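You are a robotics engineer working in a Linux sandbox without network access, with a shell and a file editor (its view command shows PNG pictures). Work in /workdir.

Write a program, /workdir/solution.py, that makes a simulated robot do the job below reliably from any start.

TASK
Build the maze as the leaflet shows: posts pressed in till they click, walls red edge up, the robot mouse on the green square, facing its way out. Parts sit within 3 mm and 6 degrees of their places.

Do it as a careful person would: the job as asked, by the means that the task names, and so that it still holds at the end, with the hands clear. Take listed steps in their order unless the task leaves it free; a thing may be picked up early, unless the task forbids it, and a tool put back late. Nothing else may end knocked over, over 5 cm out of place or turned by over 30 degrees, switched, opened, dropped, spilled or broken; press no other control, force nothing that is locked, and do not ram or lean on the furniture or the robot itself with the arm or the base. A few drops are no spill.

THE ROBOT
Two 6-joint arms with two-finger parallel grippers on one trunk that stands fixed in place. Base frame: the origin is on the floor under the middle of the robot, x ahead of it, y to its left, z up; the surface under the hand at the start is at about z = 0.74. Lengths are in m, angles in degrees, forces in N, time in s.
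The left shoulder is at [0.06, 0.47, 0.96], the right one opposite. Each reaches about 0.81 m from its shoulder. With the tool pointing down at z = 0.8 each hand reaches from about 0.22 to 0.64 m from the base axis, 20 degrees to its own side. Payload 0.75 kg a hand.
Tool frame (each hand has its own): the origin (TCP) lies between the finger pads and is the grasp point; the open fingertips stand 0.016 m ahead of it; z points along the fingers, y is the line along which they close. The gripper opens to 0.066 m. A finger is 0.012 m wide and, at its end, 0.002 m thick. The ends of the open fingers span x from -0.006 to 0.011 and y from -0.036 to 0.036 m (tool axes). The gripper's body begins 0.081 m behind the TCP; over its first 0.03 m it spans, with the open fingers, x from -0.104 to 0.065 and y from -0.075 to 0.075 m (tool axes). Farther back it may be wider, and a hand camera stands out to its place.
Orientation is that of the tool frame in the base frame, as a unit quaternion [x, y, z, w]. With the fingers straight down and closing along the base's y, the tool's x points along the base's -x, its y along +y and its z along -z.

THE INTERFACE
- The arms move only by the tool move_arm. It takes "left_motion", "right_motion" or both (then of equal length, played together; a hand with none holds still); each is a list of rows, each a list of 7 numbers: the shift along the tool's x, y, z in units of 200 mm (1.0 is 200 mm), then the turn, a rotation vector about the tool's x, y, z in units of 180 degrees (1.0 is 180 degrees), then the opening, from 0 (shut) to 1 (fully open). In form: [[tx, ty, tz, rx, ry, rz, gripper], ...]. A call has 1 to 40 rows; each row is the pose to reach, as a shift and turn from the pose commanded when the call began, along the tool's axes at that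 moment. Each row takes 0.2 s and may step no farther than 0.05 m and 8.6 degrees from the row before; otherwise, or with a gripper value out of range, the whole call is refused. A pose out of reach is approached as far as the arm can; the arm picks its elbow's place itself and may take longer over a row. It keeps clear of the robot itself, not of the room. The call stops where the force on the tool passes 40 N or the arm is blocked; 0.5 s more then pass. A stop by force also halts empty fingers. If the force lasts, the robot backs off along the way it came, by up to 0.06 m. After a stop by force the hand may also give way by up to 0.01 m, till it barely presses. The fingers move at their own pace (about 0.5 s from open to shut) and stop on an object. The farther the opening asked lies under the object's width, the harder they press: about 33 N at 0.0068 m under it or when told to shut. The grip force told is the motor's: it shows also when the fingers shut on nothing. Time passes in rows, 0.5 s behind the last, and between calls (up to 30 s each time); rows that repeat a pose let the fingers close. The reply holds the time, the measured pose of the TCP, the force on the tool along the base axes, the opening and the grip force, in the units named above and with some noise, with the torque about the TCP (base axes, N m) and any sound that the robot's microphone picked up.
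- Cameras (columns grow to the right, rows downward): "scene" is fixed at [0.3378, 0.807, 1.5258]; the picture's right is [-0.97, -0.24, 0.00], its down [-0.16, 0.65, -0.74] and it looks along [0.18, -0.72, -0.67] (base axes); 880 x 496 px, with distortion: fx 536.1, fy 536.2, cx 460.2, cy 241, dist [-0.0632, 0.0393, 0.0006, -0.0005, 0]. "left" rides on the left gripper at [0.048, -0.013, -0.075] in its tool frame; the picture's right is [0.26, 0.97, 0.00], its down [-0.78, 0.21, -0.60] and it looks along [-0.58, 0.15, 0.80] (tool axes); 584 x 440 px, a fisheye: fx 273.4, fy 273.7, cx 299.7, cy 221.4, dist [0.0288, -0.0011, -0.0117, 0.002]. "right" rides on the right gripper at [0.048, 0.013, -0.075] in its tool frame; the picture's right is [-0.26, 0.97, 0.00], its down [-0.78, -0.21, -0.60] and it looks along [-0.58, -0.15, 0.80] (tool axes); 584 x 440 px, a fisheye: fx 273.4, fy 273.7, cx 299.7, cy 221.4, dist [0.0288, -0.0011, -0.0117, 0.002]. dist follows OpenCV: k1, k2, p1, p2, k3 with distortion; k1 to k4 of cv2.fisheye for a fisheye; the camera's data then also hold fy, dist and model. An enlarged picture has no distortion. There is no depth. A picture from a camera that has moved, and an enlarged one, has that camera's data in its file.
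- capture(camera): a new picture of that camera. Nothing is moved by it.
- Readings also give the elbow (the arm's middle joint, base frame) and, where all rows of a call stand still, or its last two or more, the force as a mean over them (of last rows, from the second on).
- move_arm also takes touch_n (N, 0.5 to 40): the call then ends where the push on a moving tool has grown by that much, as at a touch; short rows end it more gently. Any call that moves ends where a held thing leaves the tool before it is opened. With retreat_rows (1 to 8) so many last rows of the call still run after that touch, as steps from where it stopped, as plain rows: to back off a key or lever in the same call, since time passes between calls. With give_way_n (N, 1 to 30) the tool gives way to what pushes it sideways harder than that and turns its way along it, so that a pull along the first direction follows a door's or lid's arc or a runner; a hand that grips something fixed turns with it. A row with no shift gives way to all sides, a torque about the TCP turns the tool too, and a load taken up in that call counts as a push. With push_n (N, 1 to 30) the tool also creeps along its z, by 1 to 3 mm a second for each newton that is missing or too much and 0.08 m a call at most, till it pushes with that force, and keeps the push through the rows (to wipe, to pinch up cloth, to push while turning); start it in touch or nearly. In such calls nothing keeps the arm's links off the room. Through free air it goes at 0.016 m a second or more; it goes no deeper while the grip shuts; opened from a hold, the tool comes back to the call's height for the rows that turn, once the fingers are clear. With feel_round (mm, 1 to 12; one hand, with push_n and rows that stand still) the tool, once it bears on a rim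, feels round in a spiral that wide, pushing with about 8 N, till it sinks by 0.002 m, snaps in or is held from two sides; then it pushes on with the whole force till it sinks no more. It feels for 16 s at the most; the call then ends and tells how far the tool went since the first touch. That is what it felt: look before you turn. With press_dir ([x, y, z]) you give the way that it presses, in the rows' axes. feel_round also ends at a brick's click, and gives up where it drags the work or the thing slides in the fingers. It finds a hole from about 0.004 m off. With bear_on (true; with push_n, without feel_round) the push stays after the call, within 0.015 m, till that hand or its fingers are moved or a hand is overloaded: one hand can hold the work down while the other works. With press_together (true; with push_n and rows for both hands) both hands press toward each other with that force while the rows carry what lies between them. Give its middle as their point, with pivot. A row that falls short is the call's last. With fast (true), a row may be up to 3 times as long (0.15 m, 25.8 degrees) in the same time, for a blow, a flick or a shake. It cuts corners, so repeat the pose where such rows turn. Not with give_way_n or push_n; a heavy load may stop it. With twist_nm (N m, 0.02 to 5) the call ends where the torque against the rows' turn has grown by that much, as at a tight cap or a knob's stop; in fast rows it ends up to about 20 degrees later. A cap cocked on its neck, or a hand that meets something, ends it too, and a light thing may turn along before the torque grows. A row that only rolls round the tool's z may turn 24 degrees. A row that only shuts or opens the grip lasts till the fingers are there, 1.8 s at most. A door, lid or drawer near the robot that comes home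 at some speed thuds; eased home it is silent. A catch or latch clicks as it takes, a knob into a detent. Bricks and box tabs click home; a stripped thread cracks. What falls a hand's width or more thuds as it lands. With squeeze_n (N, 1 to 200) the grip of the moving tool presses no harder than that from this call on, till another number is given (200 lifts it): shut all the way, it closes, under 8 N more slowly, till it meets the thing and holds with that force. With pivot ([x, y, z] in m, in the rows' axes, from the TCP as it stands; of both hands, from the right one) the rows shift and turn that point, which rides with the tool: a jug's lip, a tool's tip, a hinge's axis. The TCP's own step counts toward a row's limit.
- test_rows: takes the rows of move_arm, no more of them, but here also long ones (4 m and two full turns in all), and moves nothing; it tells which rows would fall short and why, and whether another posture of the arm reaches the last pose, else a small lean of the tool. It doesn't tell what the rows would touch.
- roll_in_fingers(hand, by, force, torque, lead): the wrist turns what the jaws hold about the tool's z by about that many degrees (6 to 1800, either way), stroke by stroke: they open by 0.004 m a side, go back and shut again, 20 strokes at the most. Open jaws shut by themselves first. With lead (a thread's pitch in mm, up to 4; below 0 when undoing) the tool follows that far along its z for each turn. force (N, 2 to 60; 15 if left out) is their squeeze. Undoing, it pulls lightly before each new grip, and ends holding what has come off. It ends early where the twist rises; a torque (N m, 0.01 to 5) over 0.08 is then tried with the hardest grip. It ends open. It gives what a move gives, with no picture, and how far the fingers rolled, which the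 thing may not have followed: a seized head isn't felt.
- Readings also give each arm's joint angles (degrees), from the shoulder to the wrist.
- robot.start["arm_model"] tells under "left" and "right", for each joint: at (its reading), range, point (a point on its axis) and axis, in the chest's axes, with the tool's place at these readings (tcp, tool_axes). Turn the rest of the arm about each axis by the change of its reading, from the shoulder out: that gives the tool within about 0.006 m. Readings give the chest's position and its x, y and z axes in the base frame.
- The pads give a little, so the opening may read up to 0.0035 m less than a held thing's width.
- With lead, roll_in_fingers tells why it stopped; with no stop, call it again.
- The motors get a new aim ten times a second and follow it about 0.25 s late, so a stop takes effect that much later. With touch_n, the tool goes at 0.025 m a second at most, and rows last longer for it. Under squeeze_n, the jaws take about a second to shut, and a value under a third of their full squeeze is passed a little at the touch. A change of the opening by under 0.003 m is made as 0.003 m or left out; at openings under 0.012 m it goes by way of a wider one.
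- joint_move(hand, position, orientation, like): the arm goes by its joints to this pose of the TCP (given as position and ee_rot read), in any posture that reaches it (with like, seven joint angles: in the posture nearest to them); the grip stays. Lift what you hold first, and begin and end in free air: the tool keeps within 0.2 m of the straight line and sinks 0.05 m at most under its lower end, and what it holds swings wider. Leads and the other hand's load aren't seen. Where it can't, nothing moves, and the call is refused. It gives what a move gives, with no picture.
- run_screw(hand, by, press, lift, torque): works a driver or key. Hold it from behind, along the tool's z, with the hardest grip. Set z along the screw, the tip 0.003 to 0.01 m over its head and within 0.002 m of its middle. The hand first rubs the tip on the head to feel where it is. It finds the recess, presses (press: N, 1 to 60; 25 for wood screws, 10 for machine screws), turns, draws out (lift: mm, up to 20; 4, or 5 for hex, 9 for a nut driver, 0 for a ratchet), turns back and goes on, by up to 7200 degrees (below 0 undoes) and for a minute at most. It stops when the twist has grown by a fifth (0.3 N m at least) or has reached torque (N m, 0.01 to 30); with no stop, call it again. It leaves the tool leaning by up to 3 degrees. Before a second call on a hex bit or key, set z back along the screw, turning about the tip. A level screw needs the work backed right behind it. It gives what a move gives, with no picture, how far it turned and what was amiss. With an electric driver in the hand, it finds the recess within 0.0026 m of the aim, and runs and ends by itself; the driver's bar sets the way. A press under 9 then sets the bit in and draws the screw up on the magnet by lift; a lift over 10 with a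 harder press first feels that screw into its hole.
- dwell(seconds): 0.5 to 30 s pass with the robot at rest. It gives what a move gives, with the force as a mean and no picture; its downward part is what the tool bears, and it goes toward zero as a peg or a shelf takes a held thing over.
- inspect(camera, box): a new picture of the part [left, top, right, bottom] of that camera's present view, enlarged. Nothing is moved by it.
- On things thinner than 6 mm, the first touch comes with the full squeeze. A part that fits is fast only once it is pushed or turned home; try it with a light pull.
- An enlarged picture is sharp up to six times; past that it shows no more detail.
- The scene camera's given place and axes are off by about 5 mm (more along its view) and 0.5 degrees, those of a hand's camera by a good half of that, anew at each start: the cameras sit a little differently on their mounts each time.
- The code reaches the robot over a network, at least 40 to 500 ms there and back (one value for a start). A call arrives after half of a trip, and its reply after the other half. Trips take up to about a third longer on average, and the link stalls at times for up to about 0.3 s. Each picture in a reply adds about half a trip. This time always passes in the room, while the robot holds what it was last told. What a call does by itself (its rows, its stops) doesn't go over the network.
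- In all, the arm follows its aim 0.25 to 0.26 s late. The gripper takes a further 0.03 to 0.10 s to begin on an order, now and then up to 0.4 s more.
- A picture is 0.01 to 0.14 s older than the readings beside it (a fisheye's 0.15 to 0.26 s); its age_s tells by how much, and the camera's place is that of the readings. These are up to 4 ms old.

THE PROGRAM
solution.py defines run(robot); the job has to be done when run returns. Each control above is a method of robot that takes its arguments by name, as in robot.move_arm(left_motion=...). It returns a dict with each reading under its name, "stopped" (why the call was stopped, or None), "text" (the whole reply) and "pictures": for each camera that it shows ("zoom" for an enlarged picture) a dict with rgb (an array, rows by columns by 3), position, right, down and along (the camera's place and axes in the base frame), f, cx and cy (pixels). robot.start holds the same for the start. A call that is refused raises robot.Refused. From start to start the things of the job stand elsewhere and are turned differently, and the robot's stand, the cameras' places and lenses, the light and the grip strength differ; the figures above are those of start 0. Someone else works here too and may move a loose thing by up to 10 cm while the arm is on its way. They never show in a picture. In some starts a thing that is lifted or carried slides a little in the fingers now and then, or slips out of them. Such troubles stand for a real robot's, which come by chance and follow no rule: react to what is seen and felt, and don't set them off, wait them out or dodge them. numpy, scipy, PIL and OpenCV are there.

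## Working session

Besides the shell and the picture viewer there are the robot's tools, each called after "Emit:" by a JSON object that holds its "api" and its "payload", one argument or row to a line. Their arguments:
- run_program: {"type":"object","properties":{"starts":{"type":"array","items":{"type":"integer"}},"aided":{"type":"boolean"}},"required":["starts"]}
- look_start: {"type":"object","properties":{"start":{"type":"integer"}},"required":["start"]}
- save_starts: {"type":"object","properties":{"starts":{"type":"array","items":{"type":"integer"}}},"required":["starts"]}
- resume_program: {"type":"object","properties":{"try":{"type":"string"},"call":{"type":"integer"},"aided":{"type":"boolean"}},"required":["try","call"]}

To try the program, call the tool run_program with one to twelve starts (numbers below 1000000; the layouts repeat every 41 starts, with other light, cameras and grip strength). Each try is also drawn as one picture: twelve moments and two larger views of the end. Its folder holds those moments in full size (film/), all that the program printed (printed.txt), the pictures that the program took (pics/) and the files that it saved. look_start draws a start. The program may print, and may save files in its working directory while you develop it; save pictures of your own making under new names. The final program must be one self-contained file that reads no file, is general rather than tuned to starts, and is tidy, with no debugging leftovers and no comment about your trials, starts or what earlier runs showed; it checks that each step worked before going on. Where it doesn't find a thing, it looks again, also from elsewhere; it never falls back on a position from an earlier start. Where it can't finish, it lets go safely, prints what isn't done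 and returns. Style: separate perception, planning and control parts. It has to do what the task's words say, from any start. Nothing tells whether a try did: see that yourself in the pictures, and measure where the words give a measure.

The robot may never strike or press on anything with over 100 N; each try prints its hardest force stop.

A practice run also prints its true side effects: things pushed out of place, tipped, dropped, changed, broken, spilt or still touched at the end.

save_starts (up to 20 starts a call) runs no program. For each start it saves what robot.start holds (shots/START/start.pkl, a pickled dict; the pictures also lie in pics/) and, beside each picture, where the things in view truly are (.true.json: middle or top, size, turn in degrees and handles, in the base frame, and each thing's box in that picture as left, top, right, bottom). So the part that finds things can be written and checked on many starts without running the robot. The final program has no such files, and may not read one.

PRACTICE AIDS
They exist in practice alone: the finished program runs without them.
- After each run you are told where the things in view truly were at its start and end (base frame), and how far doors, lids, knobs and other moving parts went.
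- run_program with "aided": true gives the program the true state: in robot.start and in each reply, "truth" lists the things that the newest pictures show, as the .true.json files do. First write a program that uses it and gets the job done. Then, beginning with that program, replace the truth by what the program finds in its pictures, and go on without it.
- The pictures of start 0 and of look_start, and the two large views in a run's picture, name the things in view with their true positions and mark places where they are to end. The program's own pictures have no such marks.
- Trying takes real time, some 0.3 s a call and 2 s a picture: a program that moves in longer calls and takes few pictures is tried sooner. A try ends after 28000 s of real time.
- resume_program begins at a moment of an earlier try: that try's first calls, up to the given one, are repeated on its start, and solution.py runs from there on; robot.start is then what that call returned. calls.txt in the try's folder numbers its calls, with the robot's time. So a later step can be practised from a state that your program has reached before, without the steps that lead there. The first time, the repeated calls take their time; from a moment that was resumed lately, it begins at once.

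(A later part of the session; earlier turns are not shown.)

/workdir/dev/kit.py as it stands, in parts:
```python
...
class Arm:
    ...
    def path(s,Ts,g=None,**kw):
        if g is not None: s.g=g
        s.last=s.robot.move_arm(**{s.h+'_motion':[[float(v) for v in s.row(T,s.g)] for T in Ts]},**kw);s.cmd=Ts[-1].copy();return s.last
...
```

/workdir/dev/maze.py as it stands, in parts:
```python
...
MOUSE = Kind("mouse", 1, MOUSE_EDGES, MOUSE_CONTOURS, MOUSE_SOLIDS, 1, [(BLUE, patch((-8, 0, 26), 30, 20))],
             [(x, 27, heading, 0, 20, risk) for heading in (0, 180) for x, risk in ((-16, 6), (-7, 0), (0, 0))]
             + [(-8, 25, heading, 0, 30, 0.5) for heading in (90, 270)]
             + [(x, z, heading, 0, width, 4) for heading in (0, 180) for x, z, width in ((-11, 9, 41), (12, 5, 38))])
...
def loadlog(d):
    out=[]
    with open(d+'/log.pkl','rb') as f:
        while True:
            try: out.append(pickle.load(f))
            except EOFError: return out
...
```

View /workdir/runs/084_start36/film.png

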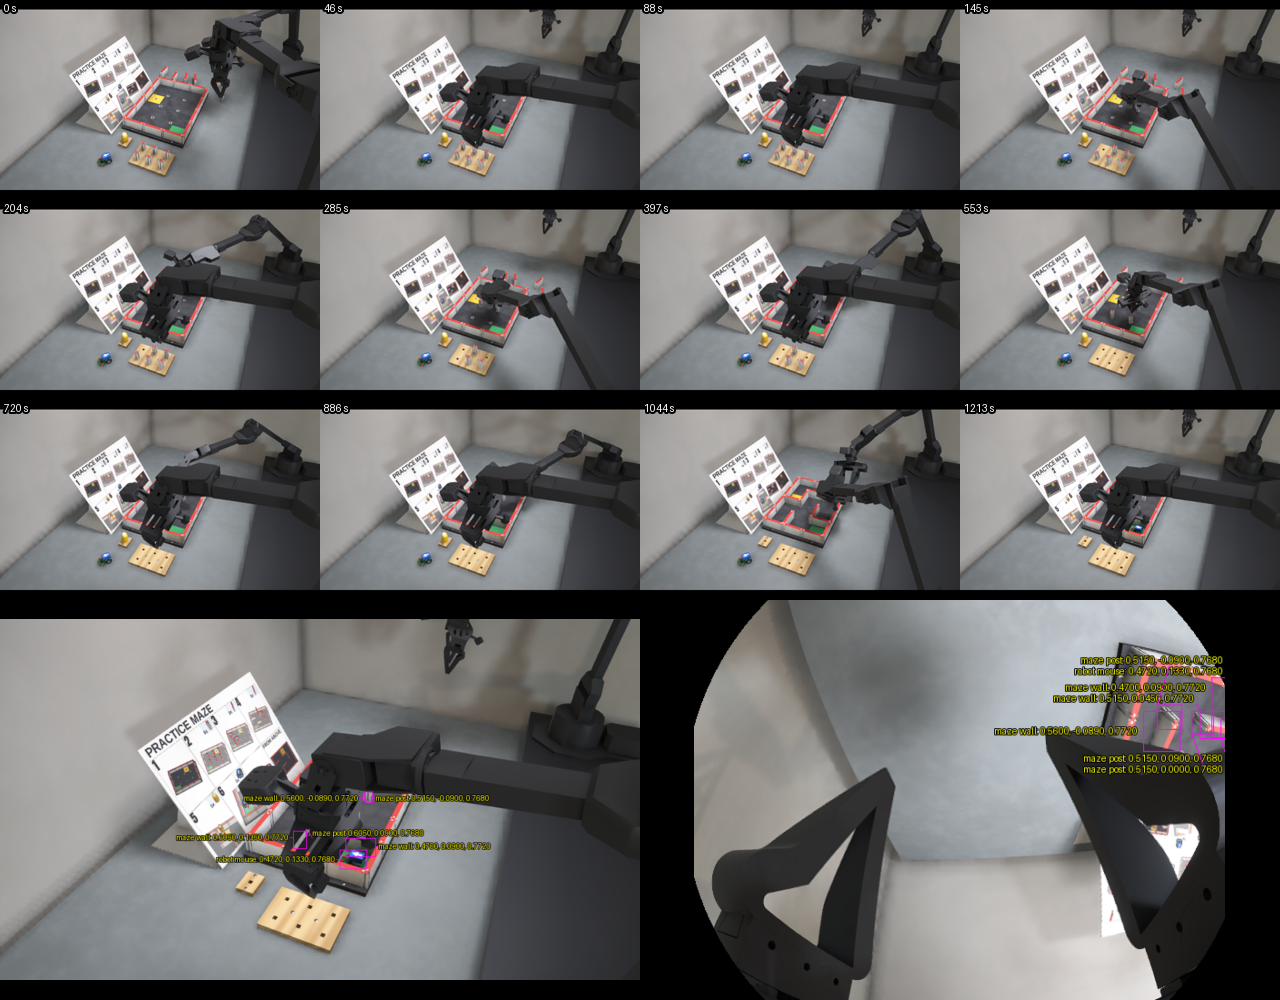

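```bash
cd /workdir && cat dev/ends.py && python3 dev/ends.py 'runs/084_*' && sed -n 95,237p src/10_kit.py
```

```text
import cv2,glob,sys,os,numpy as np
runs=sorted(sum((glob.glob(p) for p in sys.argv[1:]),[]))
t=[]
for r in runs:
    fs=sorted((int(os.path.basename(f).split('_')[0]),f) for f in glob.glob(r+'/pics/*.png'))
    row=[]
    for n,f in fs[-3:]:
        im=cv2.resize(cv2.imread(f),(310,310)); cv2.putText(im,r.split('_')[-1]+' #'+str(n),(4,18),0,0.6,(0,255,255),2); row.append(im)
    t.append(np.hstack(row))
if len(t)%2: t.append(t[0]*0)
cv2.imwrite('/tmp/cs.png',np.vstack([np.hstack(t[i:i+2]) for i in range(0,len(t),2)]))
t=[]
for r in runs:
    im=cv2.imread(r+'/film.png')[620:980,0:640]
    t.append(im)
while len(t)%3: t.append(t[0]*0)
cv2.imwrite('/tmp/cs2.png',np.vstack([np.hstack(t[i:i+3]) for i in range(0,len(t),3)]))
    return (np.array(list(itertools.product(length * shares, width * shares[::3], [0]))) + centre) * MM


BOARD_EDGES = board_edges()
BOARD_PATTERN = [(RED, np.vstack([apply(wall_place(*ends), patch((0, 0, 40), 90, 12)) for ends in RIM_WALLS])),
                 (GREEN, grid(*GREEN_CELL) + patch((0, 0, 0), 66, 66))]
RIM_SOLIDS = ([box((x - 6, x + 6), (-186, 186), (0, 40)) for x in (-135, 135)]
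              + [box((-141, 141), (y - 6, y + 6), (0, 40)) for y in (-180, 180)])

PEG_EDGES = repeated([crease((3.45, 3.45, -7), (3.45, 3.45, 0), 5), crease((3.45, -3, -7.5), (3.45, 3, -7.5), 4),
                      crease((2.45, -2, -9), (2.45, 2, -9), 3)], 4)
PEG_SOLID = Solid(np.vstack([box((-3.45, 3.45), (-3.45, 3.45), (-7.5, 0)).corners,
                             box((-2.45, 2.45), (-2.45, 2.45), (-9, 0)).corners]))
POST_EDGES = np.vstack([post_top(3), PEG_EDGES, repeated(
    [crease((7, 7, 1), (7, 7, 39), 20)]
    + [crease((7, y, 1), (7, y, 37), 10) for y in (-2.1, 2.1)]
    + [crease((7, y * 2.6, 0), (7, y * 6.6, 0), 4) for y in (-1, 1)], 4)])
POST_SOLIDS = ([box((a * 2.1, a * 7), (b * 2.1, b * 7), (0, 38)) for a in (-1, 1) for b in (-1, 1)]
               + [box((-3.45, 3.45), (-3.45, 3.45), (0, 40)), PEG_SOLID])
WALL_EDGES = np.vstack([rectangle((0, 0, HEIGHT), 37.5 * MM, 5.9 * MM, RED, 20, 5), repeated(
    [crease((-35, 6, 0), (35, 6, 0), 16)]
    + [crease((x, 6, 3), (x, 6, 39), 8) for x in (-37.5, 37.5)]
    + [crease((41, y, 3), (41, y, 39), 6) for y in (-1.6, 1.6)], 2)])
WALL_SOLIDS = [box((-37.5, 37.5), (-6, 6), (0, 40)), box((-41, 41), (-1.6, 1.6), (0, 40))]
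WALL_FEET = np.array([(-41, 0, 0), (41, 0, 0)]) * MM


def ring(radius, z, count):
    """Samples of a level circle, in millimetres."""
    return repeated([crease((radius, -1, z), (radius, 1, z), 1)], count)


def outline(corners, z, colour, spacing):
    """Samples of a level, anticlockwise polygon of one colour, in millimetres."""
    corners = np.array([(x, y, z) for x, y in corners]) * MM
    return np.vstack([line(a, b, unit(np.cross(EZ, b - a)), colour, int(np.linalg.norm(b - a) / (spacing * MM)))
                      for a, b in zip(corners, np.roll(corners, -1, 0))])


def mirrored(half):
    return half + [(x, -y) for x, y in half[::-1] if y]


class Contour:
    """The outline of a rounded solid, which depends on where the eye is."""

    def __init__(self, solid, colour):
        hull, rows, planes = ConvexHull(solid.corners), [], []
        for face, neighbours in enumerate(hull.neighbors):
            for corner, other in enumerate(neighbours):
                a, b = hull.points[np.delete(hull.simplices[face], corner)]
                if face < other and not np.allclose(*hull.equations[[face, other]]):
                    count = 1 + int(np.linalg.norm(b - a) / (2 * MM))
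                    rows.append(line(a, b, unit(hull.points.mean(0) - a), colour, count))
                    planes += [hull.equations[[face, other]]] * count
        self.rows, self.planes = np.vstack(rows), np.array(planes)

    def edges(self, eye):
        facing = self.planes @ np.r_[eye, 1] > 0
        return self.rows[facing[:, 0] != facing[:, 1]]


BEACON_SOLIDS = [turned((12, 0), (12, 30)), turned((3.45, 0), (3.45, -7), (2.5, -8.7), (1, -9.5)),
                 turned((10, 30), (10, 36), (8.6, 41), (5, 44.6), (1, 45.9))]
BEACON_EDGES = np.vstack([ring(12, 0, 36), ring(12, 30, 36), ring(10, 30, 24)])
BEACON_CONTOURS = [Contour(solid, ANY) for solid in BEACON_SOLIDS]

AXLES = [pose((-11 * MM, 0, 10.8 * MM), rot(angle * DEG * EX)) for angle in (90, -90)]
WHEELS = [turned((10.2, 14.5), (11.1, 15.6), (11.1, 19.3), (10.2, 20.4)).at(axle) for axle in AXLES]
BATTERY = bevelled([(-23, 6.8), (-9.9, 9.9), (16.9, 31.4)], 0.9)
MOUSE_PLATE = mirrored([(-25, -14.5), (1, -14.5), (7, -19), (17, -19), (28, -10)])
MOUSE_SOLIDS = WHEELS + [BATTERY, box((-21, -2), (-13.5, 13.5), (5, 17)), box((-25, 1), (-14.5, 14.5), (2.3, 5)),
                         box((9, 24), (-15, 15), (5, 9)), box((18, 22), (-2, 2), (0, 3)),
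                         Solid(np.array([(x, y, z) for x, y in MOUSE_PLATE[1:-1] for z in (2.3, 5)]) * MM)]
ARROW = mirrored([(-19.1, -2.6), (-9.5, -2.6), (-9.5, -7.5), (3.1, 0)])
MOUSE_EDGES = np.vstack([outline(ARROW, 31.8, (1, 0.5, 0), 1.5)]
                        + [outline(MOUSE_PLATE, z, GREEN, 6) for z in (2.3, 5)]
                        + [moved(axle, ring(7.1, 20.5, 16)) for axle in AXLES])
MOUSE_CONTOURS = [Contour(BATTERY, BLUE)] + [Contour(wheel, BLACK) for wheel in WHEELS]

# The fingers pinch with their very tips, at this point of the tool frame.
PINCH = np.array([3.2, 0, 15.5]) * MM
FINGERTIP = np.array([9, 0, 17]) * MM


class Kind:
    """A sort of part: its looks, its shape and where it can be pinched.

    Its frame lies in the middle of its body's underside.  The pattern is what
    it shows from above.  Each pinch is x and z, the hand's heading and roll,
    the width and how risky it is, in millimetres and degrees.
    """

    def __init__(self, name, count, creases, contours, solids, turns, pattern, pinches):
        self.name, self.count, self.solids, self.pattern = name, count, solids, pattern
        self.creases, self.contours = creases, contours
        self.glimpse = {RED: 0.2, BLUE: -0.1, GOLD: -1}[pattern[0][0]]
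        self.twins = np.array([upright((0, 0, 0), 2 * np.pi * k / turns) for k in range(turns)])
        points = np.vstack([solid.corners for solid in solids] + [creases[:, :3]])
        self.points = points[np.unique(np.round(points / (4 * MM)), axis=0, return_index=True)[1]]
        self.hull, self.middle = Solid(points), (points.min(0) + points.max(0)) / 2
        depth = -min(solid.low[2] for solid in solids)
        self.pegged = depth > 1 * MM
        self.peg = depth * self.pegged
        leans = np.arange(-180, 180, 5) * DEG
        self.grasps = np.array([tool_pose((x * MM, 0, z * MM), heading * DEG, lean, roll * DEG) @ pose(-PINCH)
                                for x, z, heading, roll, _, _ in pinches for lean in leans])
        self.widths, self.risks = np.repeat(np.array(pinches)[:, 4:] * [MM, 1], len(leans), axis=0).T

    def like(self, T, other):
        """Of the poses that look the same as T, the one nearest to the other."""
        return min(T @ self.twins, key=lambda twin: apart(twin, other)[1])

    def between(self, A, B):
        """The distance between the middles of two such parts."""
        return np.linalg.norm(apply(A, self.middle) - apply(B, self.middle))

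    def depth(self, point):
        """How deep a point lies within the part's outline."""
        return -distances(point[None], [self.hull], 1 * MM)[0]

    def edges(self, eye):
        """The edges as seen from the eye; a red top has no colour from below."""
        edges = np.vstack([self.creases] + [contour.edges(eye) for contour in self.contours])
        if eye[2] < HEIGHT + 0.15 * np.linalg.norm(eye):
            edges[(edges[:, 9:] == RED).all(1), 9:] = ANY
        return edges


POST = Kind("post", 6, POST_EDGES, [], POST_SOLIDS, 4, [(RED, patch((0, 0, 40), 12, 12))],
            [(0, z, heading, 0, width, risk + more) for heading, width, risk in ((0, 14, 0), (45, 19.8, 9))
             for z, more in ((30, 0), (20, 0.5), (8, 1))])
WALL = Kind("wall", 6, WALL_EDGES, [], WALL_SOLIDS, 2, [(RED, patch((0, 0, 40), 75, 12))],
            [(x, z, 0, 0, 12, (x / 31) ** 2) for x in (-31, -16, 0, 16, 31) for z in (31, 24)]
            + [(x, 9, 0, 0, 12, 3) for x in (-25, 0, 25)]
            + [(x, 20, 0, 90, 40, (x / 25) ** 2) for x in (-28, -14, 0, 14, 28)])
BEACON = Kind("beacon", 1, BEACON_EDGES, BEACON_CONTOURS, BEACON_SOLIDS, 24, [(GOLD, patch((0, 0, 14), 20, 20))],
              [(0, z, 0, 0, 24, 0) for z in (8, 12, 16, 26)] + [(0, 34, 0, 0, 20, 1)])
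MOUSE = Kind("mouse", 1, MOUSE_EDGES, MOUSE_CONTOURS, MOUSE_SOLIDS, 1, [(BLUE, patch((-8, 0, 26), 30, 20))],
             [(x, 27, heading, 0, 20, risk) for heading in (0, 180) for x, risk in ((-16, 6), (-7, 0), (0, 0))]
             + [(-8, 25, heading, 0, 30, 0.5) for heading in (90, 270)]
             + [(x, z, heading, 0, width, 4) for heading in (0, 180) for x, z, width in ((-11, 9, 41), (12, 5, 38))])
KINDS = [POST, WALL, BEACON, MOUSE]
```

```bash
cd /workdir && grep -h "check mouse" runs/0[5-8]*/trace.txt | cut -c1-200 | tail -60; python3 - <<'EOF'
import sys;sys.path.insert(0,'dev')
from maze import *
L=loadlog('runs/083_start52')
for n,kw,d in L[::-1]:
    if n!='keep' and 'truth' in d:
        m=[t for t in d['truth'] if 'mouse' in t['name']]
        if m: print(m);break
print(MOUSE.middle)
EOF
```

```text
[765 p140] check mouse 187 202 [-210.97   -0.24  -12.24] moved [-0.97 -0.24 -0.24  0.33 -0.17  1.15] TRUE d [-0.   0.8  0.5] dyaw -0.2 tilt 0/0.4
[791 p146] check mouse 189 228 [-89.32 134.35  -1.13] moved [ 1.18 -0.65 -1.13  0.14  0.26  0.48] TRUE d [-0.3 -0.3  1.4] dyaw -0.5 tilt 0/0.3
[343 p80]   recheck mouse 0 0
[353 p85]   recheck mouse 0 0
[411 p106]   recheck mouse 172 202
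[417 p109]   recheck mouse 0 0
[803 p147] check mouse 190 210 [-208.32   -0.64  -12.52] moved [ 1.68 -0.64 -0.52  0.39 -0.19  0.65] TRUE d [-0.3  0.2  0.8] dyaw 0.4 tilt 0/0.4
[829 p152] check mouse 176 226 [-89.94 136.09  -1.27] moved [ 0.56  1.09 -1.27  0.18  0.74 -1.4 ] TRUE d [-0.8 -0.   1.5] dyaw -0.6 tilt 0/0.8
[651 p124] check mouse 169 215 [-209.58   -1.66  -12.11] moved [ 0.42 -1.66 -0.11  0.35 -0.48  0.59] TRUE d [0.1 0.2 0.4] dyaw -0.6 tilt 0/0.6
[678 p129] check mouse 181 231 [-90.54 135.35  -0.9 ] moved [-0.04  0.35 -0.9  -0.1   0.83 -0.65] TRUE d [-0.2 -0.4  1.2] dyaw -0.3 tilt 0/0.8
[727 p142] check mouse 131 211 [-90.26 133.78  -0.44] moved [ 0.24 -1.22 -0.44  0.2   0.23 -0.45] TRUE d [-0.3  0.3  0.7] dyaw 0.4 tilt 0/0.3
[683 p133]   recheck mouse 114 200
[697 p136]   recheck mouse 136 195
[710 p134] check mouse 163 211 [-90.27 134.72  -1.11] moved [ 0.23 -0.28 -1.11  0.27  0.99  0.38] TRUE d [-0.5  0.3  1.4] dyaw -0.4 tilt 0/1.0
[702 p138]   recheck mouse 90 117
[734 p146] check mouse 173 192 [-210.27    0.71  -11.99] moved [-0.27  0.71  0.01  0.19  0.03 -0.52] TRUE d [-0.2 -0.3  0.2] dyaw 0.5 tilt 0/0.2
[765 p152] check mouse 191 221 [-89.28 135.99  -1.09] moved [ 1.22  0.99 -1.09  0.18  0.42  0.18] TRUE d [-0.3  0.1  1.4] dyaw -0.2 tilt 0/0.5
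[204 p36] check mouse 165 207 [-210.22    1.43  -12.1 ] moved [-0.22  1.43 -0.1   0.45 -0.09 -0.07] TRUE d [-0.4  0.1  0.4] dyaw 0.1 tilt 0/0.5
[256 p47] check mouse 168 199 [-209.5     1.06  -11.89] moved [ 0.5   1.06  0.11 -0.26 -0.01 -1.56] TRUE d [-0.1 -0.7  0.1] dyaw 0.6 tilt 0/0.3
[299 p56] check mouse 179 229 [-90.81 134.57  -0.91] moved [-0.31 -0.43 -0.91 -0.03  0.44 -0.18] TRUE d [-0.8 -0.6  1.2] dyaw 0.2 tilt 0/0.4
[52 p11] check mouse 175 201 [-208.98    1.89  -12.1 ] moved [ 1.02  1.89 -0.1   0.3  -0.19 -1.24] TRUE d [-0.5  0.6  0.4] dyaw -0.8 tilt 0/0.4
[71 p15] check mouse 186 235 [-90.28 135.42  -1.02] moved [ 0.22  0.42 -1.02 -0.01  0.4  -1.42] TRUE d [-0.3 -0.4  1.3] dyaw 0.4 tilt 0/0.4
[752 p145] check mouse 187 219 [-90.73 135.98  -1.02] moved [-0.23  0.98 -1.02  0.22  0.48 -1.27] TRUE d [0.1 0.1 1.3] dyaw 0.3 tilt 0/0.5
[699 p133] check mouse 190 205 [-208.78    0.45  -12.37] moved [ 1.22  0.45 -0.37  0.34 -0.11  1.83] TRUE d [0.2 0.1 0.6] dyaw 0.2 tilt 0/0.4
[718 p137] check mouse 178 226 [-91.34 134.76  -1.07] moved [-0.84 -0.24 -1.07 -0.02  0.37 -1.11] TRUE d [-0.3  0.3  1.3] dyaw 0.1 tilt 0/0.4
[788 p142] check mouse 185 201 [-207.85   -0.92  -12.15] moved [ 2.15 -0.92 -0.15  0.32 -0.21  2.16] TRUE d [0.2 0.5 0.4] dyaw -0.2 tilt 0/0.4
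[807 p146] check mouse 185 236 [-90.79 134.74  -1.11] moved [-0.29 -0.26 -1.11 -0.19  0.77 -2.36] TRUE d [-0.9  0.3  1.4] dyaw 0.4 tilt 0/0.8
[638 p123] check mouse 174 197 [-208.71   -0.96  -11.91] moved [ 1.29 -0.96  0.09  0.13  0.05 -0.4 ] TRUE d [0.2 0.4 0.2] dyaw 0.4 tilt 0/0.1
[657 p127] check mouse 185 236 [-91.36 134.27  -1.05] moved [-0.86 -0.73 -1.05 -0.12  0.46 -1.2 ] TRUE d [-0.3 -0.3  1.3] dyaw 0.2 tilt 0/0.5
[683 p129] check mouse 134 211 [-90.5  134.56  -0.83] moved [-0.   -0.44 -0.83 -0.24  0.93 -0.61] TRUE d [-1.3  0.4  1.1] dyaw -0.4 tilt 0/1.0
[61 p11] check mouse 176 202 [-208.22   -2.51  -12.14] moved [ 1.78 -2.51 -0.14  0.32 -0.19  0.11] TRUE d [-0.7  0.1  0.4] dyaw -1.1 tilt 0/0.4
[80 p15] check mouse 189 224 [-89.92 134.55  -0.99] moved [ 0.58 -0.45 -0.99  0.24  0.44  0.45] TRUE d [-0.7 -0.5  1.3] dyaw -0.4 tilt 0/0.5
[708 p132] check mouse 135 221 [-90.33 134.59  -0.86] moved [ 0.17 -0.41 -0.86  0.19  1.11 -0.17] TRUE d [-0.5 -0.5  1.1] dyaw 0.2 tilt 0/1.1
[736 p148] check mouse 173 226 [-90.45 133.28  -0.75] moved [ 0.05 -1.72 -0.75 -0.08  0.37  0.08] TRUE d [-0.1 -0.3  1. ] dyaw -0.1 tilt 0/0.4
[4 p1]   recheck mouse 0 0
[87 p14]   recheck mouse 0 2
[137 p25]   recheck mouse 58 99
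[158 p29]   recheck mouse 64 96
[185 p37]   recheck mouse 58 98
[205 p41]   recheck mouse 59 95
[249 p50]   recheck mouse 62 94
[289 p59]   recheck mouse 64 89
[309 p64]   recheck mouse 55 93
[331 p69]   recheck mouse 67 103
[374 p78]   recheck mouse 0 0
[389 p83]   recheck mouse 0 0
[394 p85]   recheck mouse 0 0
[944 p155] check mouse 141 210 [-90.77 135.83  -1.02] moved [-0.27  0.83 -1.02  0.23  1.35 -0.47] TRUE d [-1.1 -0.8  1.3] dyaw -0.5 tilt 0/1.4
[1563 p228] check mouse 185 230 [-90.12 134.79  -0.91] moved [ 0.38 -0.21 -0.91  0.21  0.41 -0.15] TRUE d [-0.5  0.3  1.2] dyaw 0.1 tilt 0/0.5
[970 p162] check mouse 189 227 [-90.43 135.09  -1.08] moved [ 0.07  0.09 -1.08  0.13  0.39 -1.57] TRUE d [-0.2 -0.   1.3] dyaw -0.4 tilt 0/0.4
[965 p171] check mouse 184 203 [-209.62   -1.26  -12.09] moved [ 0.38 -1.26 -0.09  0.28 -0.21  0.21] TRUE d [-0.3  0.8  0.3] dyaw -0.2 tilt 0/0.4
[985 p175] check mouse 178 228 [-90.36 135.06  -0.96] moved [ 0.14  0.06 -0.96 -0.04  0.52 -0.67] TRUE d [-0.3 -0.1  1.2] dyaw -0.3 tilt 0/0.5
[170 p32] check mouse 140 214 [-90.73 135.02  -0.97] moved [-0.23  0.02 -0.97  0.32  1.24 -0.44] TRUE d [-1.1  0.1  1.3] dyaw -0.6 tilt 0/1.3
[681 p135] check mouse 141 219 [-89.9  135.09  -0.87] moved [ 0.6   0.09 -0.87  0.03  1.27 -0.4 ] TRUE d [-0.9 -0.1  1.2] dyaw 0.4 tilt 0/1.3
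[685 p135] check mouse 168 192 [-210.58    0.25  -12.12] moved [-0.58  0.25 -0.12  0.13  0.04 -0.42] TRUE d [0.1 0.2 0.4] dyaw 0.4 tilt 0/0.1
[704 p139] check mouse 185 225 [-90.64 134.35  -1.19] moved [-0.14 -0.65 -1.19  0.17  0.33  0.38] TRUE d [-0.9 -0.3  1.4] dyaw -0.4 tilt 0/0.4
[656 p133]   recheck mouse 0 0
[683 p140] check mouse 186 215 [-88.88 134.43  -1.12] moved [ 1.62 -0.57 -1.12  0.26  0.33 -0.19] TRUE d [-0.7 -0.4  1.4] dyaw -0.8 tilt 0/0.4
[716 p149] check mouse 182 203 [-210.58   -1.04  -12.15] moved [-0.58 -1.04 -0.15  0.29 -0.18  0.43] TRUE d [-0.4  0.6  0.4] dyaw -0.4 tilt 0/0.3
[735 p153] check mouse 180 231 [-90.1  134.99  -1.06] moved [ 0.4  -0.01 -1.06 -0.07  0.49 -0.57] TRUE d [-0.5  0.   1.3] dyaw -0.4 tilt 0/0.5
[{'name': 'robot mouse', 'centre': [0.472, 0.134, 0.768], 'size': [0.041, 0.053, 0.032], 'yaw': -91.0, 'tilt': 0, 'foot_top_z': [0.752, 0.784]}]
[0.   0.   0.02]
```

View /tmp/cs.png

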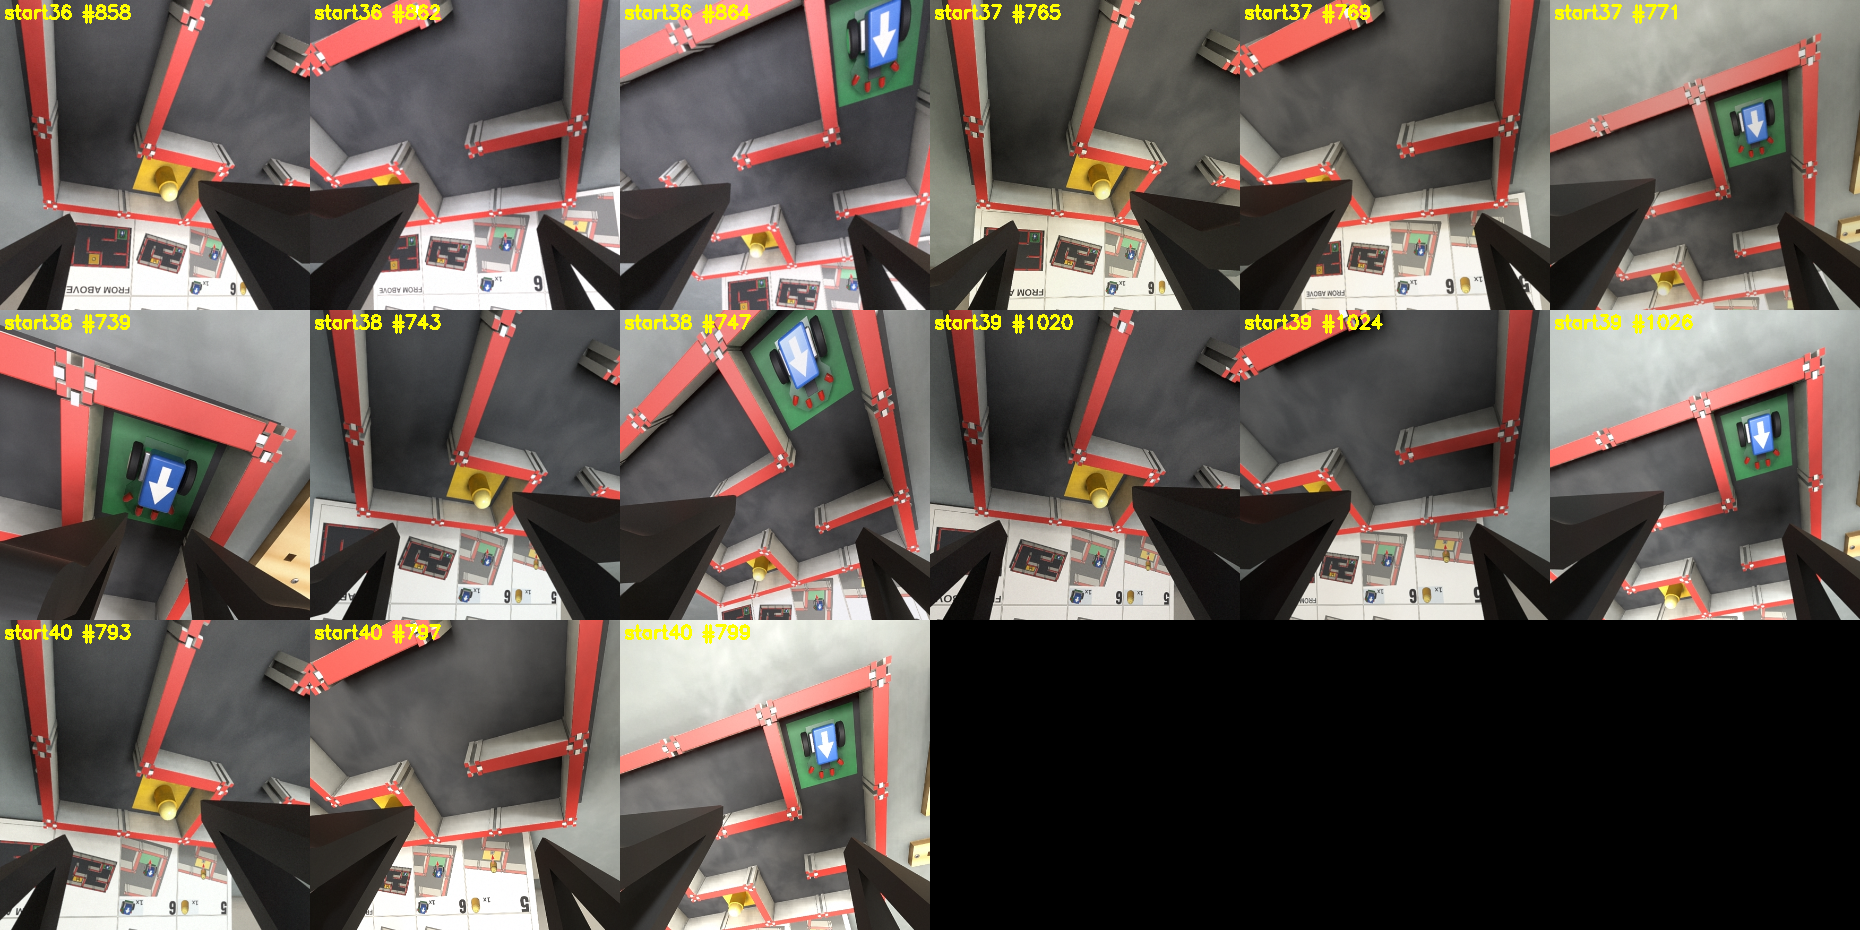

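```bash
cd /workdir && cmp solution.py dev/final_084.py && ls runs | sed 's/.*start//' | sort -n | uniq | tr '\n' ' '; echo; ls shots | sort -n | tr '\n' ' '; python3 -c "print([(n,n%41) for n in (1001,2013,3026,4040,5057,6071,7088,8102,9119,10133)])"
```

```text
0 1 2 3 4 5 6 7 8 9 10 11 12 13 14 15 16 17 18 19 20 21 22 23 24 25 26 27 28 29 30 31 32 33 34 35 36 37 38 39 40 44 45 47 48 52 53 55 56 57 60 83 87 89 96 
0 1 2 3 4 5 6 7 8 9 10 11 12 13 14 15 16 17 18 19 41 42 43 44 45 46 47 48 49 50 51 52 53 54 55 56 57 58 59 60 82 83 84 85 86 87 88 89 90 91 92 93 94 95 96 97 98 99 100 101 [(1001, 17), (2013, 4), (3026, 33), (4040, 22), (5057, 14), (6071, 3), (7088, 36), (8102, 25), (9119, 17), (10133, 6)]
```

Emit:
{"api": "run_program", "payload": {
  "starts": [1001,2013,3026,4040,5057]
}}

```text
start 1001: the program ran to its end; ended at 1141 s after 706 calls; force stops 0; side effects: none; picture: runs/085_start1001/film.png
truly, at the start (base frame, m): maze wall middle [0.338, -0.288, 0.76], turned -102.0 degrees; maze wall middle [0.395, -0.23, 0.76], turned -81.0 degrees; maze wall middle [0.49, -0.299, 0.76], turned -73.0 degrees; maze wall middle [0.573, -0.333, 0.76], turned -64.0 degrees; maze wall middle [0.733, -0.202, 0.76], turned -103.0 degrees; maze wall middle [0.654, -0.292, 0.76], turned -91.0 degrees; goal beacon middle [0.645, 0.265, 0.77], turned 90.0 degrees; robot mouse middle [0.66, 0.33, 0.756], turned -92.0 degrees; maze post middle [0.455, 0.325, 0.768], turned -90.0 degrees; maze post middle [0.505, 0.325, 0.768], turned -90.0 degrees; maze post middle [0.555, 0.325, 0.768], turned -90.0 degrees; maze post middle [0.455, 0.275, 0.768], turned -90.0 degrees; maze post middle [0.505, 0.275, 0.768], turned -90.0 degrees; maze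 post middle [0.555, 0.275, 0.768], turned -90.0 degrees
truly, at the end (base frame, m): maze wall middle [0.65, 0.0, 0.772], turned 0.0 degrees; maze wall middle [0.605, 0.135, 0.772], turned -90.0 degrees; maze wall middle [0.515, 0.045, 0.772], turned -91.0 degrees; maze wall middle [0.47, 0.09, 0.772], turned 180.0 degrees; maze wall middle [0.56, -0.089, 0.772], turned 180.0 degrees; maze wall middle [0.605, -0.045, 0.772], turned -90.0 degrees; goal beacon middle [0.65, -0.045, 0.77], turned -76.0 degrees; robot mouse middle [0.471, 0.135, 0.768], turned -90.0 degrees; maze post middle [0.515, 0.09, 0.768], turned -90.0 degrees; maze post middle [0.515, 0.0, 0.768], turned -90.0 degrees; maze post middle [0.515, -0.09, 0.768], turned -179.0 degrees; maze post middle [0.605, 0.0, 0.768], turned 180.0 degrees; maze post middle [0.605, 0.09, 0.768], turned 0.0 degrees; maze post middle [0.605, -0.09, 0.768], turned -180.0 degrees
The maze is built.

start 2013: the program ran to its end; ended at 1225 s after 702 calls; force stops 0; side effects: none; picture: runs/085_start2013/film.png
truly, at the start (base frame, m): maze wall middle [0.334, -0.236, 0.76], turned -69.0 degrees; maze wall middle [0.473, -0.325, 0.76], turned -71.0 degrees; maze wall middle [0.422, -0.268, 0.76], turned -102.0 degrees; maze wall middle [0.565, -0.279, 0.76], turned -120.0 degrees; maze wall middle [0.634, -0.335, 0.76], turned -75.0 degrees; maze wall middle [0.713, -0.316, 0.76], turned -94.0 degrees; goal beacon middle [0.645, 0.265, 0.77], turned 90.0 degrees; robot mouse middle [0.541, 0.415, 0.756], turned -87.0 degrees; maze post middle [0.455, 0.325, 0.768], turned -90.0 degrees; maze post middle [0.505, 0.325, 0.768], turned -90.0 degrees; maze post middle [0.555,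 0.325, 0.768], turned -90.0 degrees; maze post middle [0.455, 0.275, 0.768], turned -90.0 degrees; maze post middle [0.505, 0.275, 0.768], turned -90.0 degrees; maze post middle [0.555, 0.275, 0.768], turned -90.0 degrees
truly, at the end (base frame, m): maze wall middle [0.65, 0.0, 0.772], turned -180.0 degrees; maze wall middle [0.515, 0.045, 0.772], turned -90.0 degrees; maze wall middle [0.47, 0.09, 0.772], turned 0.0 degrees; maze wall middle [0.605, 0.135, 0.772], turned -90.0 degrees; maze wall middle [0.605, -0.045, 0.772], turned 89.0 degrees; maze wall middle [0.56, -0.089, 0.772], turned 180.0 degrees; goal beacon middle [0.65, -0.045, 0.77], turned 11.0 degrees; robot mouse middle [0.471, 0.133, 0.768], turned -89.0 degrees; maze post middle [0.515, 0.09, 0.768], turned 0.0 degrees; maze post middle [0.515, 0.0, 0.768], turned -88.0 degrees; maze post middle [0.515, -0.09, 0.768], turned -90.0 degrees; maze post middle [0.605, 0.0, 0.768], turned 179.0 degrees; maze post middle [0.605, 0.09, 0.768], turned 0.0 degrees; maze post middle [0.605, -0.09, 0.768], turned 180.0 degrees
The maze is built.

start 3026: the program ran to its end; ended at 1039 s after 695 calls; force stops 0; side effects: none; picture: runs/085_start3026/film.png
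truly, at the start (base frame, m): maze wall middle [0.399, -0.328, 0.76], turned -97.0 degrees; maze wall middle [0.433, -0.28, 0.76], turned -91.0 degrees; maze wall middle [0.516, -0.323, 0.76], turned -96.0 degrees; maze wall middle [0.57, -0.291, 0.76], turned -69.0 degrees; maze wall middle [0.613, -0.323, 0.76], turned -90.0 degrees; maze wall middle [0.701, -0.299, 0.76], turned -99.0 degrees; goal beacon middle [0.645, 0.265, 0.77], turned 90.0 degrees; robot mouse middle [0.729, 0.314, 0.756], turned -69.0 degrees; maze post middle [0.455, 0.325, 0.768], turned -90.0 degrees; maze post middle [0.505, 0.325, 0.768], turned -90.0 degrees; maze post middle [0.555, 0.325, 0.768], turned -90.0 degrees; maze post middle [0.455, 0.275, 0.768], turned -90.0 degrees; maze post middle [0.505, 0.275, 0.768], turned -90.0 degrees; maze post middle [0.555, 0.275, 0.768], turned -90.0 degrees
truly, at the end (base frame, m): maze wall middle [0.515, 0.045, 0.772], turned -90.0 degrees; maze wall middle [0.47, 0.09, 0.772], turned 0.0 degrees; maze wall middle [0.605, 0.135, 0.772], turned -90.0 degrees; maze wall middle [0.605, -0.045, 0.772], turned 90.0 degrees; maze wall middle [0.65, 0.0, 0.772], turned -180.0 degrees; maze wall middle [0.56, -0.089, 0.772], turned 180.0 degrees; goal beacon middle [0.65, -0.045, 0.77], turned 1.0 degrees; robot mouse middle [0.47, 0.135, 0.768], turned -92.0 degrees; maze post middle [0.515, 0.09, 0.768], turned 0.0 degrees; maze post middle [0.515, 0.0, 0.768], turned -91.0 degrees; maze post middle [0.515, -0.09, 0.768], turned -89.0 degrees; maze post middle [0.605, 0.0, 0.768], turned -180.0 degrees; maze post middle [0.605, 0.09, 0.768], turned -1.0 degrees; maze post middle [0.605, -0.09, 0.768], turned 179.0 degrees
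wall from (2, 2) to (2, 3): the wall has slid in the fingers
The maze is built.

start 4040: the program ran to its end; ended at 1307 s after 720 calls; force stops 0; side effects: none; picture: runs/085_start4040/film.png
truly, at the start (base frame, m): maze wall middle [0.306, -0.161, 0.76], turned -114.0 degrees; maze wall middle [0.477, -0.32, 0.76], turned -117.0 degrees; maze wall middle [0.429, -0.297, 0.76], turned -87.0 degrees; maze wall middle [0.532, -0.303, 0.76], turned -101.0 degrees; maze wall middle [0.615, -0.345, 0.76], turned -68.0 degrees; maze wall middle [0.7, -0.301, 0.76], turned -81.0 degrees; goal beacon middle [0.645, 0.265, 0.77], turned 90.0 degrees; robot mouse middle [0.607, 0.401, 0.756], turned -70.0 degrees; maze post middle [0.455, 0.325, 0.768], turned -90.0 degrees; maze post middle [0.505, 0.325, 0.768], turned -90.0 degrees; maze post middle [0.555, 0.325, 0.768], turned -90.0 degrees; maze post middle [0.455, 0.275, 0.768], turned -90.0 degrees; maze post middle [0.505, 0.275, 0.768], turned -90.0 degrees; maze post middle [0.555, 0.275, 0.768], turned -90.0 degrees
truly, at the end (base frame, m): maze wall middle [0.605, 0.135, 0.772], turned -90.0 degrees; maze wall middle [0.47, 0.091, 0.772], turned 0.0 degrees; maze wall middle [0.65, 0.0, 0.772], turned -180.0 degrees; maze wall middle [0.514, 0.045, 0.772], turned -90.0 degrees; maze wall middle [0.605, -0.045, 0.772], turned 90.0 degrees; maze wall middle [0.56, -0.089, 0.772], turned -180.0 degrees; goal beacon middle [0.65, -0.045, 0.77], turned 17.0 degrees; robot mouse middle [0.471, 0.134, 0.768], turned -91.0 degrees; maze post middle [0.515, 0.09, 0.768], turned 0.0 degrees; maze post middle [0.515, 0.0, 0.768], turned -89.0 degrees; maze post middle [0.515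, -0.09, 0.768], turned 180.0 degrees; maze post middle [0.605, 0.0, 0.768], turned -180.0 degrees; maze post middle [0.605, 0.09, 0.768], turned 0.0 degrees; maze post middle [0.605, -0.09, 0.768], turned -91.0 degrees
The maze is built.

start 5057: the program ran to its end; ended at 1145 s after 722 calls; force stops 0; side effects: none; picture: runs/085_start5057/film.png
truly, at the start (base frame, m): maze wall middle [0.389, -0.177, 0.76], turned -71.0 degrees; maze wall middle [0.401, -0.297, 0.76], turned -66.0 degrees; maze wall middle [0.538, -0.324, 0.76], turned -67.0 degrees; maze wall middle [0.583, -0.285, 0.76], turned -91.0 degrees; maze wall middle [0.635, -0.295, 0.76], turned -96.0 degrees; maze wall middle [0.726, -0.324, 0.76], turned -106.0 degrees; goal beacon middle [0.645, 0.265, 0.77], turned 90.0 degrees; robot mouse middle [0.769, 0.262, 0.756], turned -69.0 degrees; maze post middle [0.455, 0.325, 0.768], turned -90.0 degrees; maze post middle [0.505, 0.325, 0.768], turned -90.0 degrees; maze post middle [0.555, 0.325, 0.768], turned -90.0 degrees; maze post middle [0.455, 0.275, 0.768], turned -90.0 degrees; maze post middle [0.505, 0.275, 0.768], turned -90.0 degrees; maze post middle [0.555, 0.275, 0.768], turned -90.0 degrees
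truly, at the end (base frame, m): maze wall middle [0.605, 0.135, 0.772], turned -90.0 degrees; maze wall middle [0.65, 0.0, 0.772], turned 180.0 degrees; maze wall middle [0.515, 0.046, 0.772], turned 90.0 degrees; maze wall middle [0.47, 0.091, 0.772], turned 0.0 degrees; maze wall middle [0.605, -0.044, 0.772], turned -90.0 degrees; maze wall middle [0.56, -0.089, 0.772], turned 180.0 degrees; goal beacon middle [0.65, -0.044, 0.77], turned -2.0 degrees; robot mouse middle [0.471, 0.136, 0.768], turned -90.0 degrees; maze post middle [0.515, 0.09, 0.768], turned 0.0 degrees; maze post middle [0.515, 0.0, 0.768], turned -91.0 degrees; maze post middle [0.515, -0.09, 0.768], turned 1.0 degrees; maze post middle [0.605, 0.0, 0.768], turned -180.0 degrees; maze post middle [0.605, 0.09, 0.768], turned 0.0 degrees; maze post middle [0.605, -0.09, 0.768], turned 179.0 degrees
The maze is built.
```

```bash
cd /workdir && python3 dev/ends.py 'runs/085_*' && for d in runs/084_* runs/085_*; do echo $d; cat $d/printed.txt | sed 's/^/   /'; done; head -30 runs/085_start1001/calls.txt | tail -3; grep -c -i "snap\|click" runs/08[45]_*/calls.txt
```

```text
runs/084_start36
   post at (3, 1): the post has slid in the fingers
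   The maze is built.
runs/084_start37
   The maze is built.
runs/084_start38
   The maze is built.
runs/084_start39
   post at (2, 2): the post has slid in the fingers
   post at (2, 2): the post does not reach its place as it now hangs
   wall from (0, 2) to (1, 2): the wall does not go in
   wall from (1, 0) to (1, 1): the wall has slid in the fingers
   wall from (1, 0) to (1, 1): the wall has slid in the fingers
   beacon on the gold square: the beacon has been moved
   The maze is built.
runs/084_start40
   The maze is built.
runs/085_start1001
   The maze is built.
runs/085_start2013
   The maze is built.
runs/085_start3026
   wall from (2, 2) to (2, 3): the wall has slid in the fingers
   The maze is built.
runs/085_start4040
   The maze is built.
runs/085_start5057
   The maze is built.
28 40.3 s inspect
29 44.7 s move_arm
30 44.9 s capture
runs/084_start36/calls.txt:0
runs/084_start37/calls.txt:0
runs/084_start38/calls.txt:0
runs/084_start39/calls.txt:0
runs/084_start40/calls.txt:0
runs/085_start1001/calls.txt:0
runs/085_start2013/calls.txt:0
runs/085_start3026/calls.txt:0
runs/085_start4040/calls.txt:0
runs/085_start5057/calls.txt:0
```

View /tmp/cs.png

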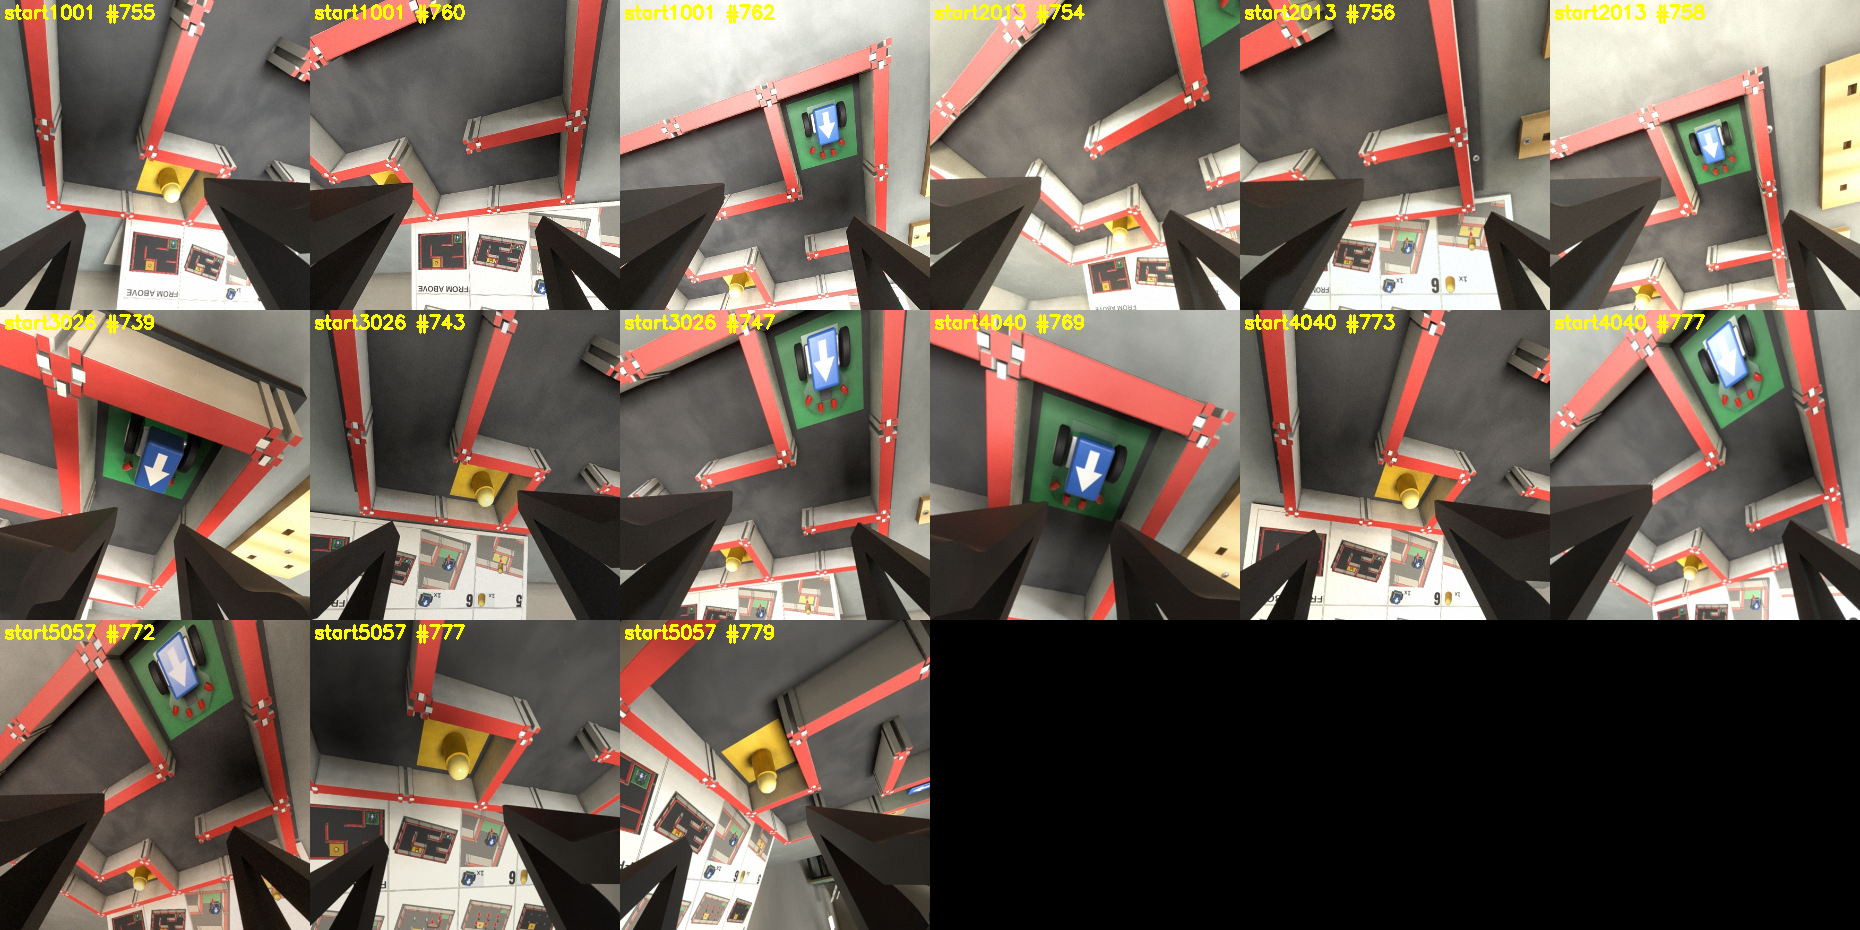

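```bash
cd /workdir && for d in runs/06[4-9]_* runs/07[01]_* runs/081_* runs/083_*; do [ -f $d/trace.txt ] && echo -n "$(basename $d):$(grep -c 'TEXT.*snap' $d/trace.txt)/$(grep -c 'TEXT.*pop' $d/trace.txt) "; done; echo; grep -h -A8 " touch " runs/083_start48/trace.txt | grep "touch\|push\|TEXT" | head -24 | cut -c1-160
```

```text
064_start14:0/0 065_start14:0/0 066_start14:0/0 067_start15:0/0 068_start15:0/0 069_start4:6/0 069_start53:6/0 069_start55:6/0 069_start56:6/0 069_start57:6/0 069_start9:6/0 070_start55:0/0 081_start34:6/0 081_start45:6/0 081_start52:6/0 081_start55:6/0 083_start34:6/0 083_start48:6/0 083_start52:6/0 083_start55:6/0 
[136 p51]  touch [-0.05 -0.07 -1.69] [-12.4 -10.    4.1]
[137 p51]  push 6 [-0.69  0.27 -3.01] [-1.9 -0.8  9.4] 
[138 p51] TEXT move_arm None ['heard: snap']
[138 p51]  push 11 [-0.48 -0.13 -4.21] [ 8.2  5.8 12. ] snap
[173 p55]  touch [ 0.79 -0.33 -1.57] [-12.5   9.5   3.3]
[174 p55]  push 6 [ 1.08 -0.38 -2.08] [ 8.9 -7.1  7.9] 
[175 p55]  push 11 [ 0.25  0.17 -2.57] [-6.5  4.2 13.4] 
[176 p55] TEXT move_arm None ['heard: snap']
[176 p55]  push 16 [ 0.43  0.43 -3.28] [-0.7  0.5 16. ] snap
[233 p63]  touch [ 0.81 -0.42 -0.9 ] [-10.7  -9.4   1.8]
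[234 p63]  push 6 [ 0.8  -1.05 -2.97] [4.1 3.2 7.7] 
[235 p63]  push 11 [ 0.59 -1.52 -3.16] [-2.6 -1.6 14. ] 
[236 p63] TEXT move_arm None ['heard: snap']
[236 p63]  push 16 [ 0.5  -0.89 -4.16] [-0.5  0.4 16.9] snap
[272 p67]  touch [ 1.68 -0.93 -2.06] [-13.1   8.8   3. ]
[273 p67]  push 6 [ 0.89 -2.73 -2.95] [ 3.9 -2.3  8.8] 
[274 p67]  push 11 [ 0.15 -2.54 -3.34] [ 4.5 -4.2 13.7] 
[275 p67] TEXT move_arm None ['heard: snap']
[275 p67]  push 16 [ 0.79 -0.89 -4.13] [-5.   2.8 16. ] snap
[308 p71]  touch [ 0.23 -0.98 -1.67] [-10.5   9.4   2.4]
[309 p71]  push 6 [ 0.82  0.6  -2.71] [ 6.5 -5.2  8.6] 
[310 p71]  push 11 [-0.54  1.51 -3.48] [ 3.5 -3.9 12.9] 
[311 p71] TEXT move_arm None ['heard: snap']
[311 p71]  push 16 [-0.2   0.44 -3.98] [ 5.8 -5.8 16.3] snap
```

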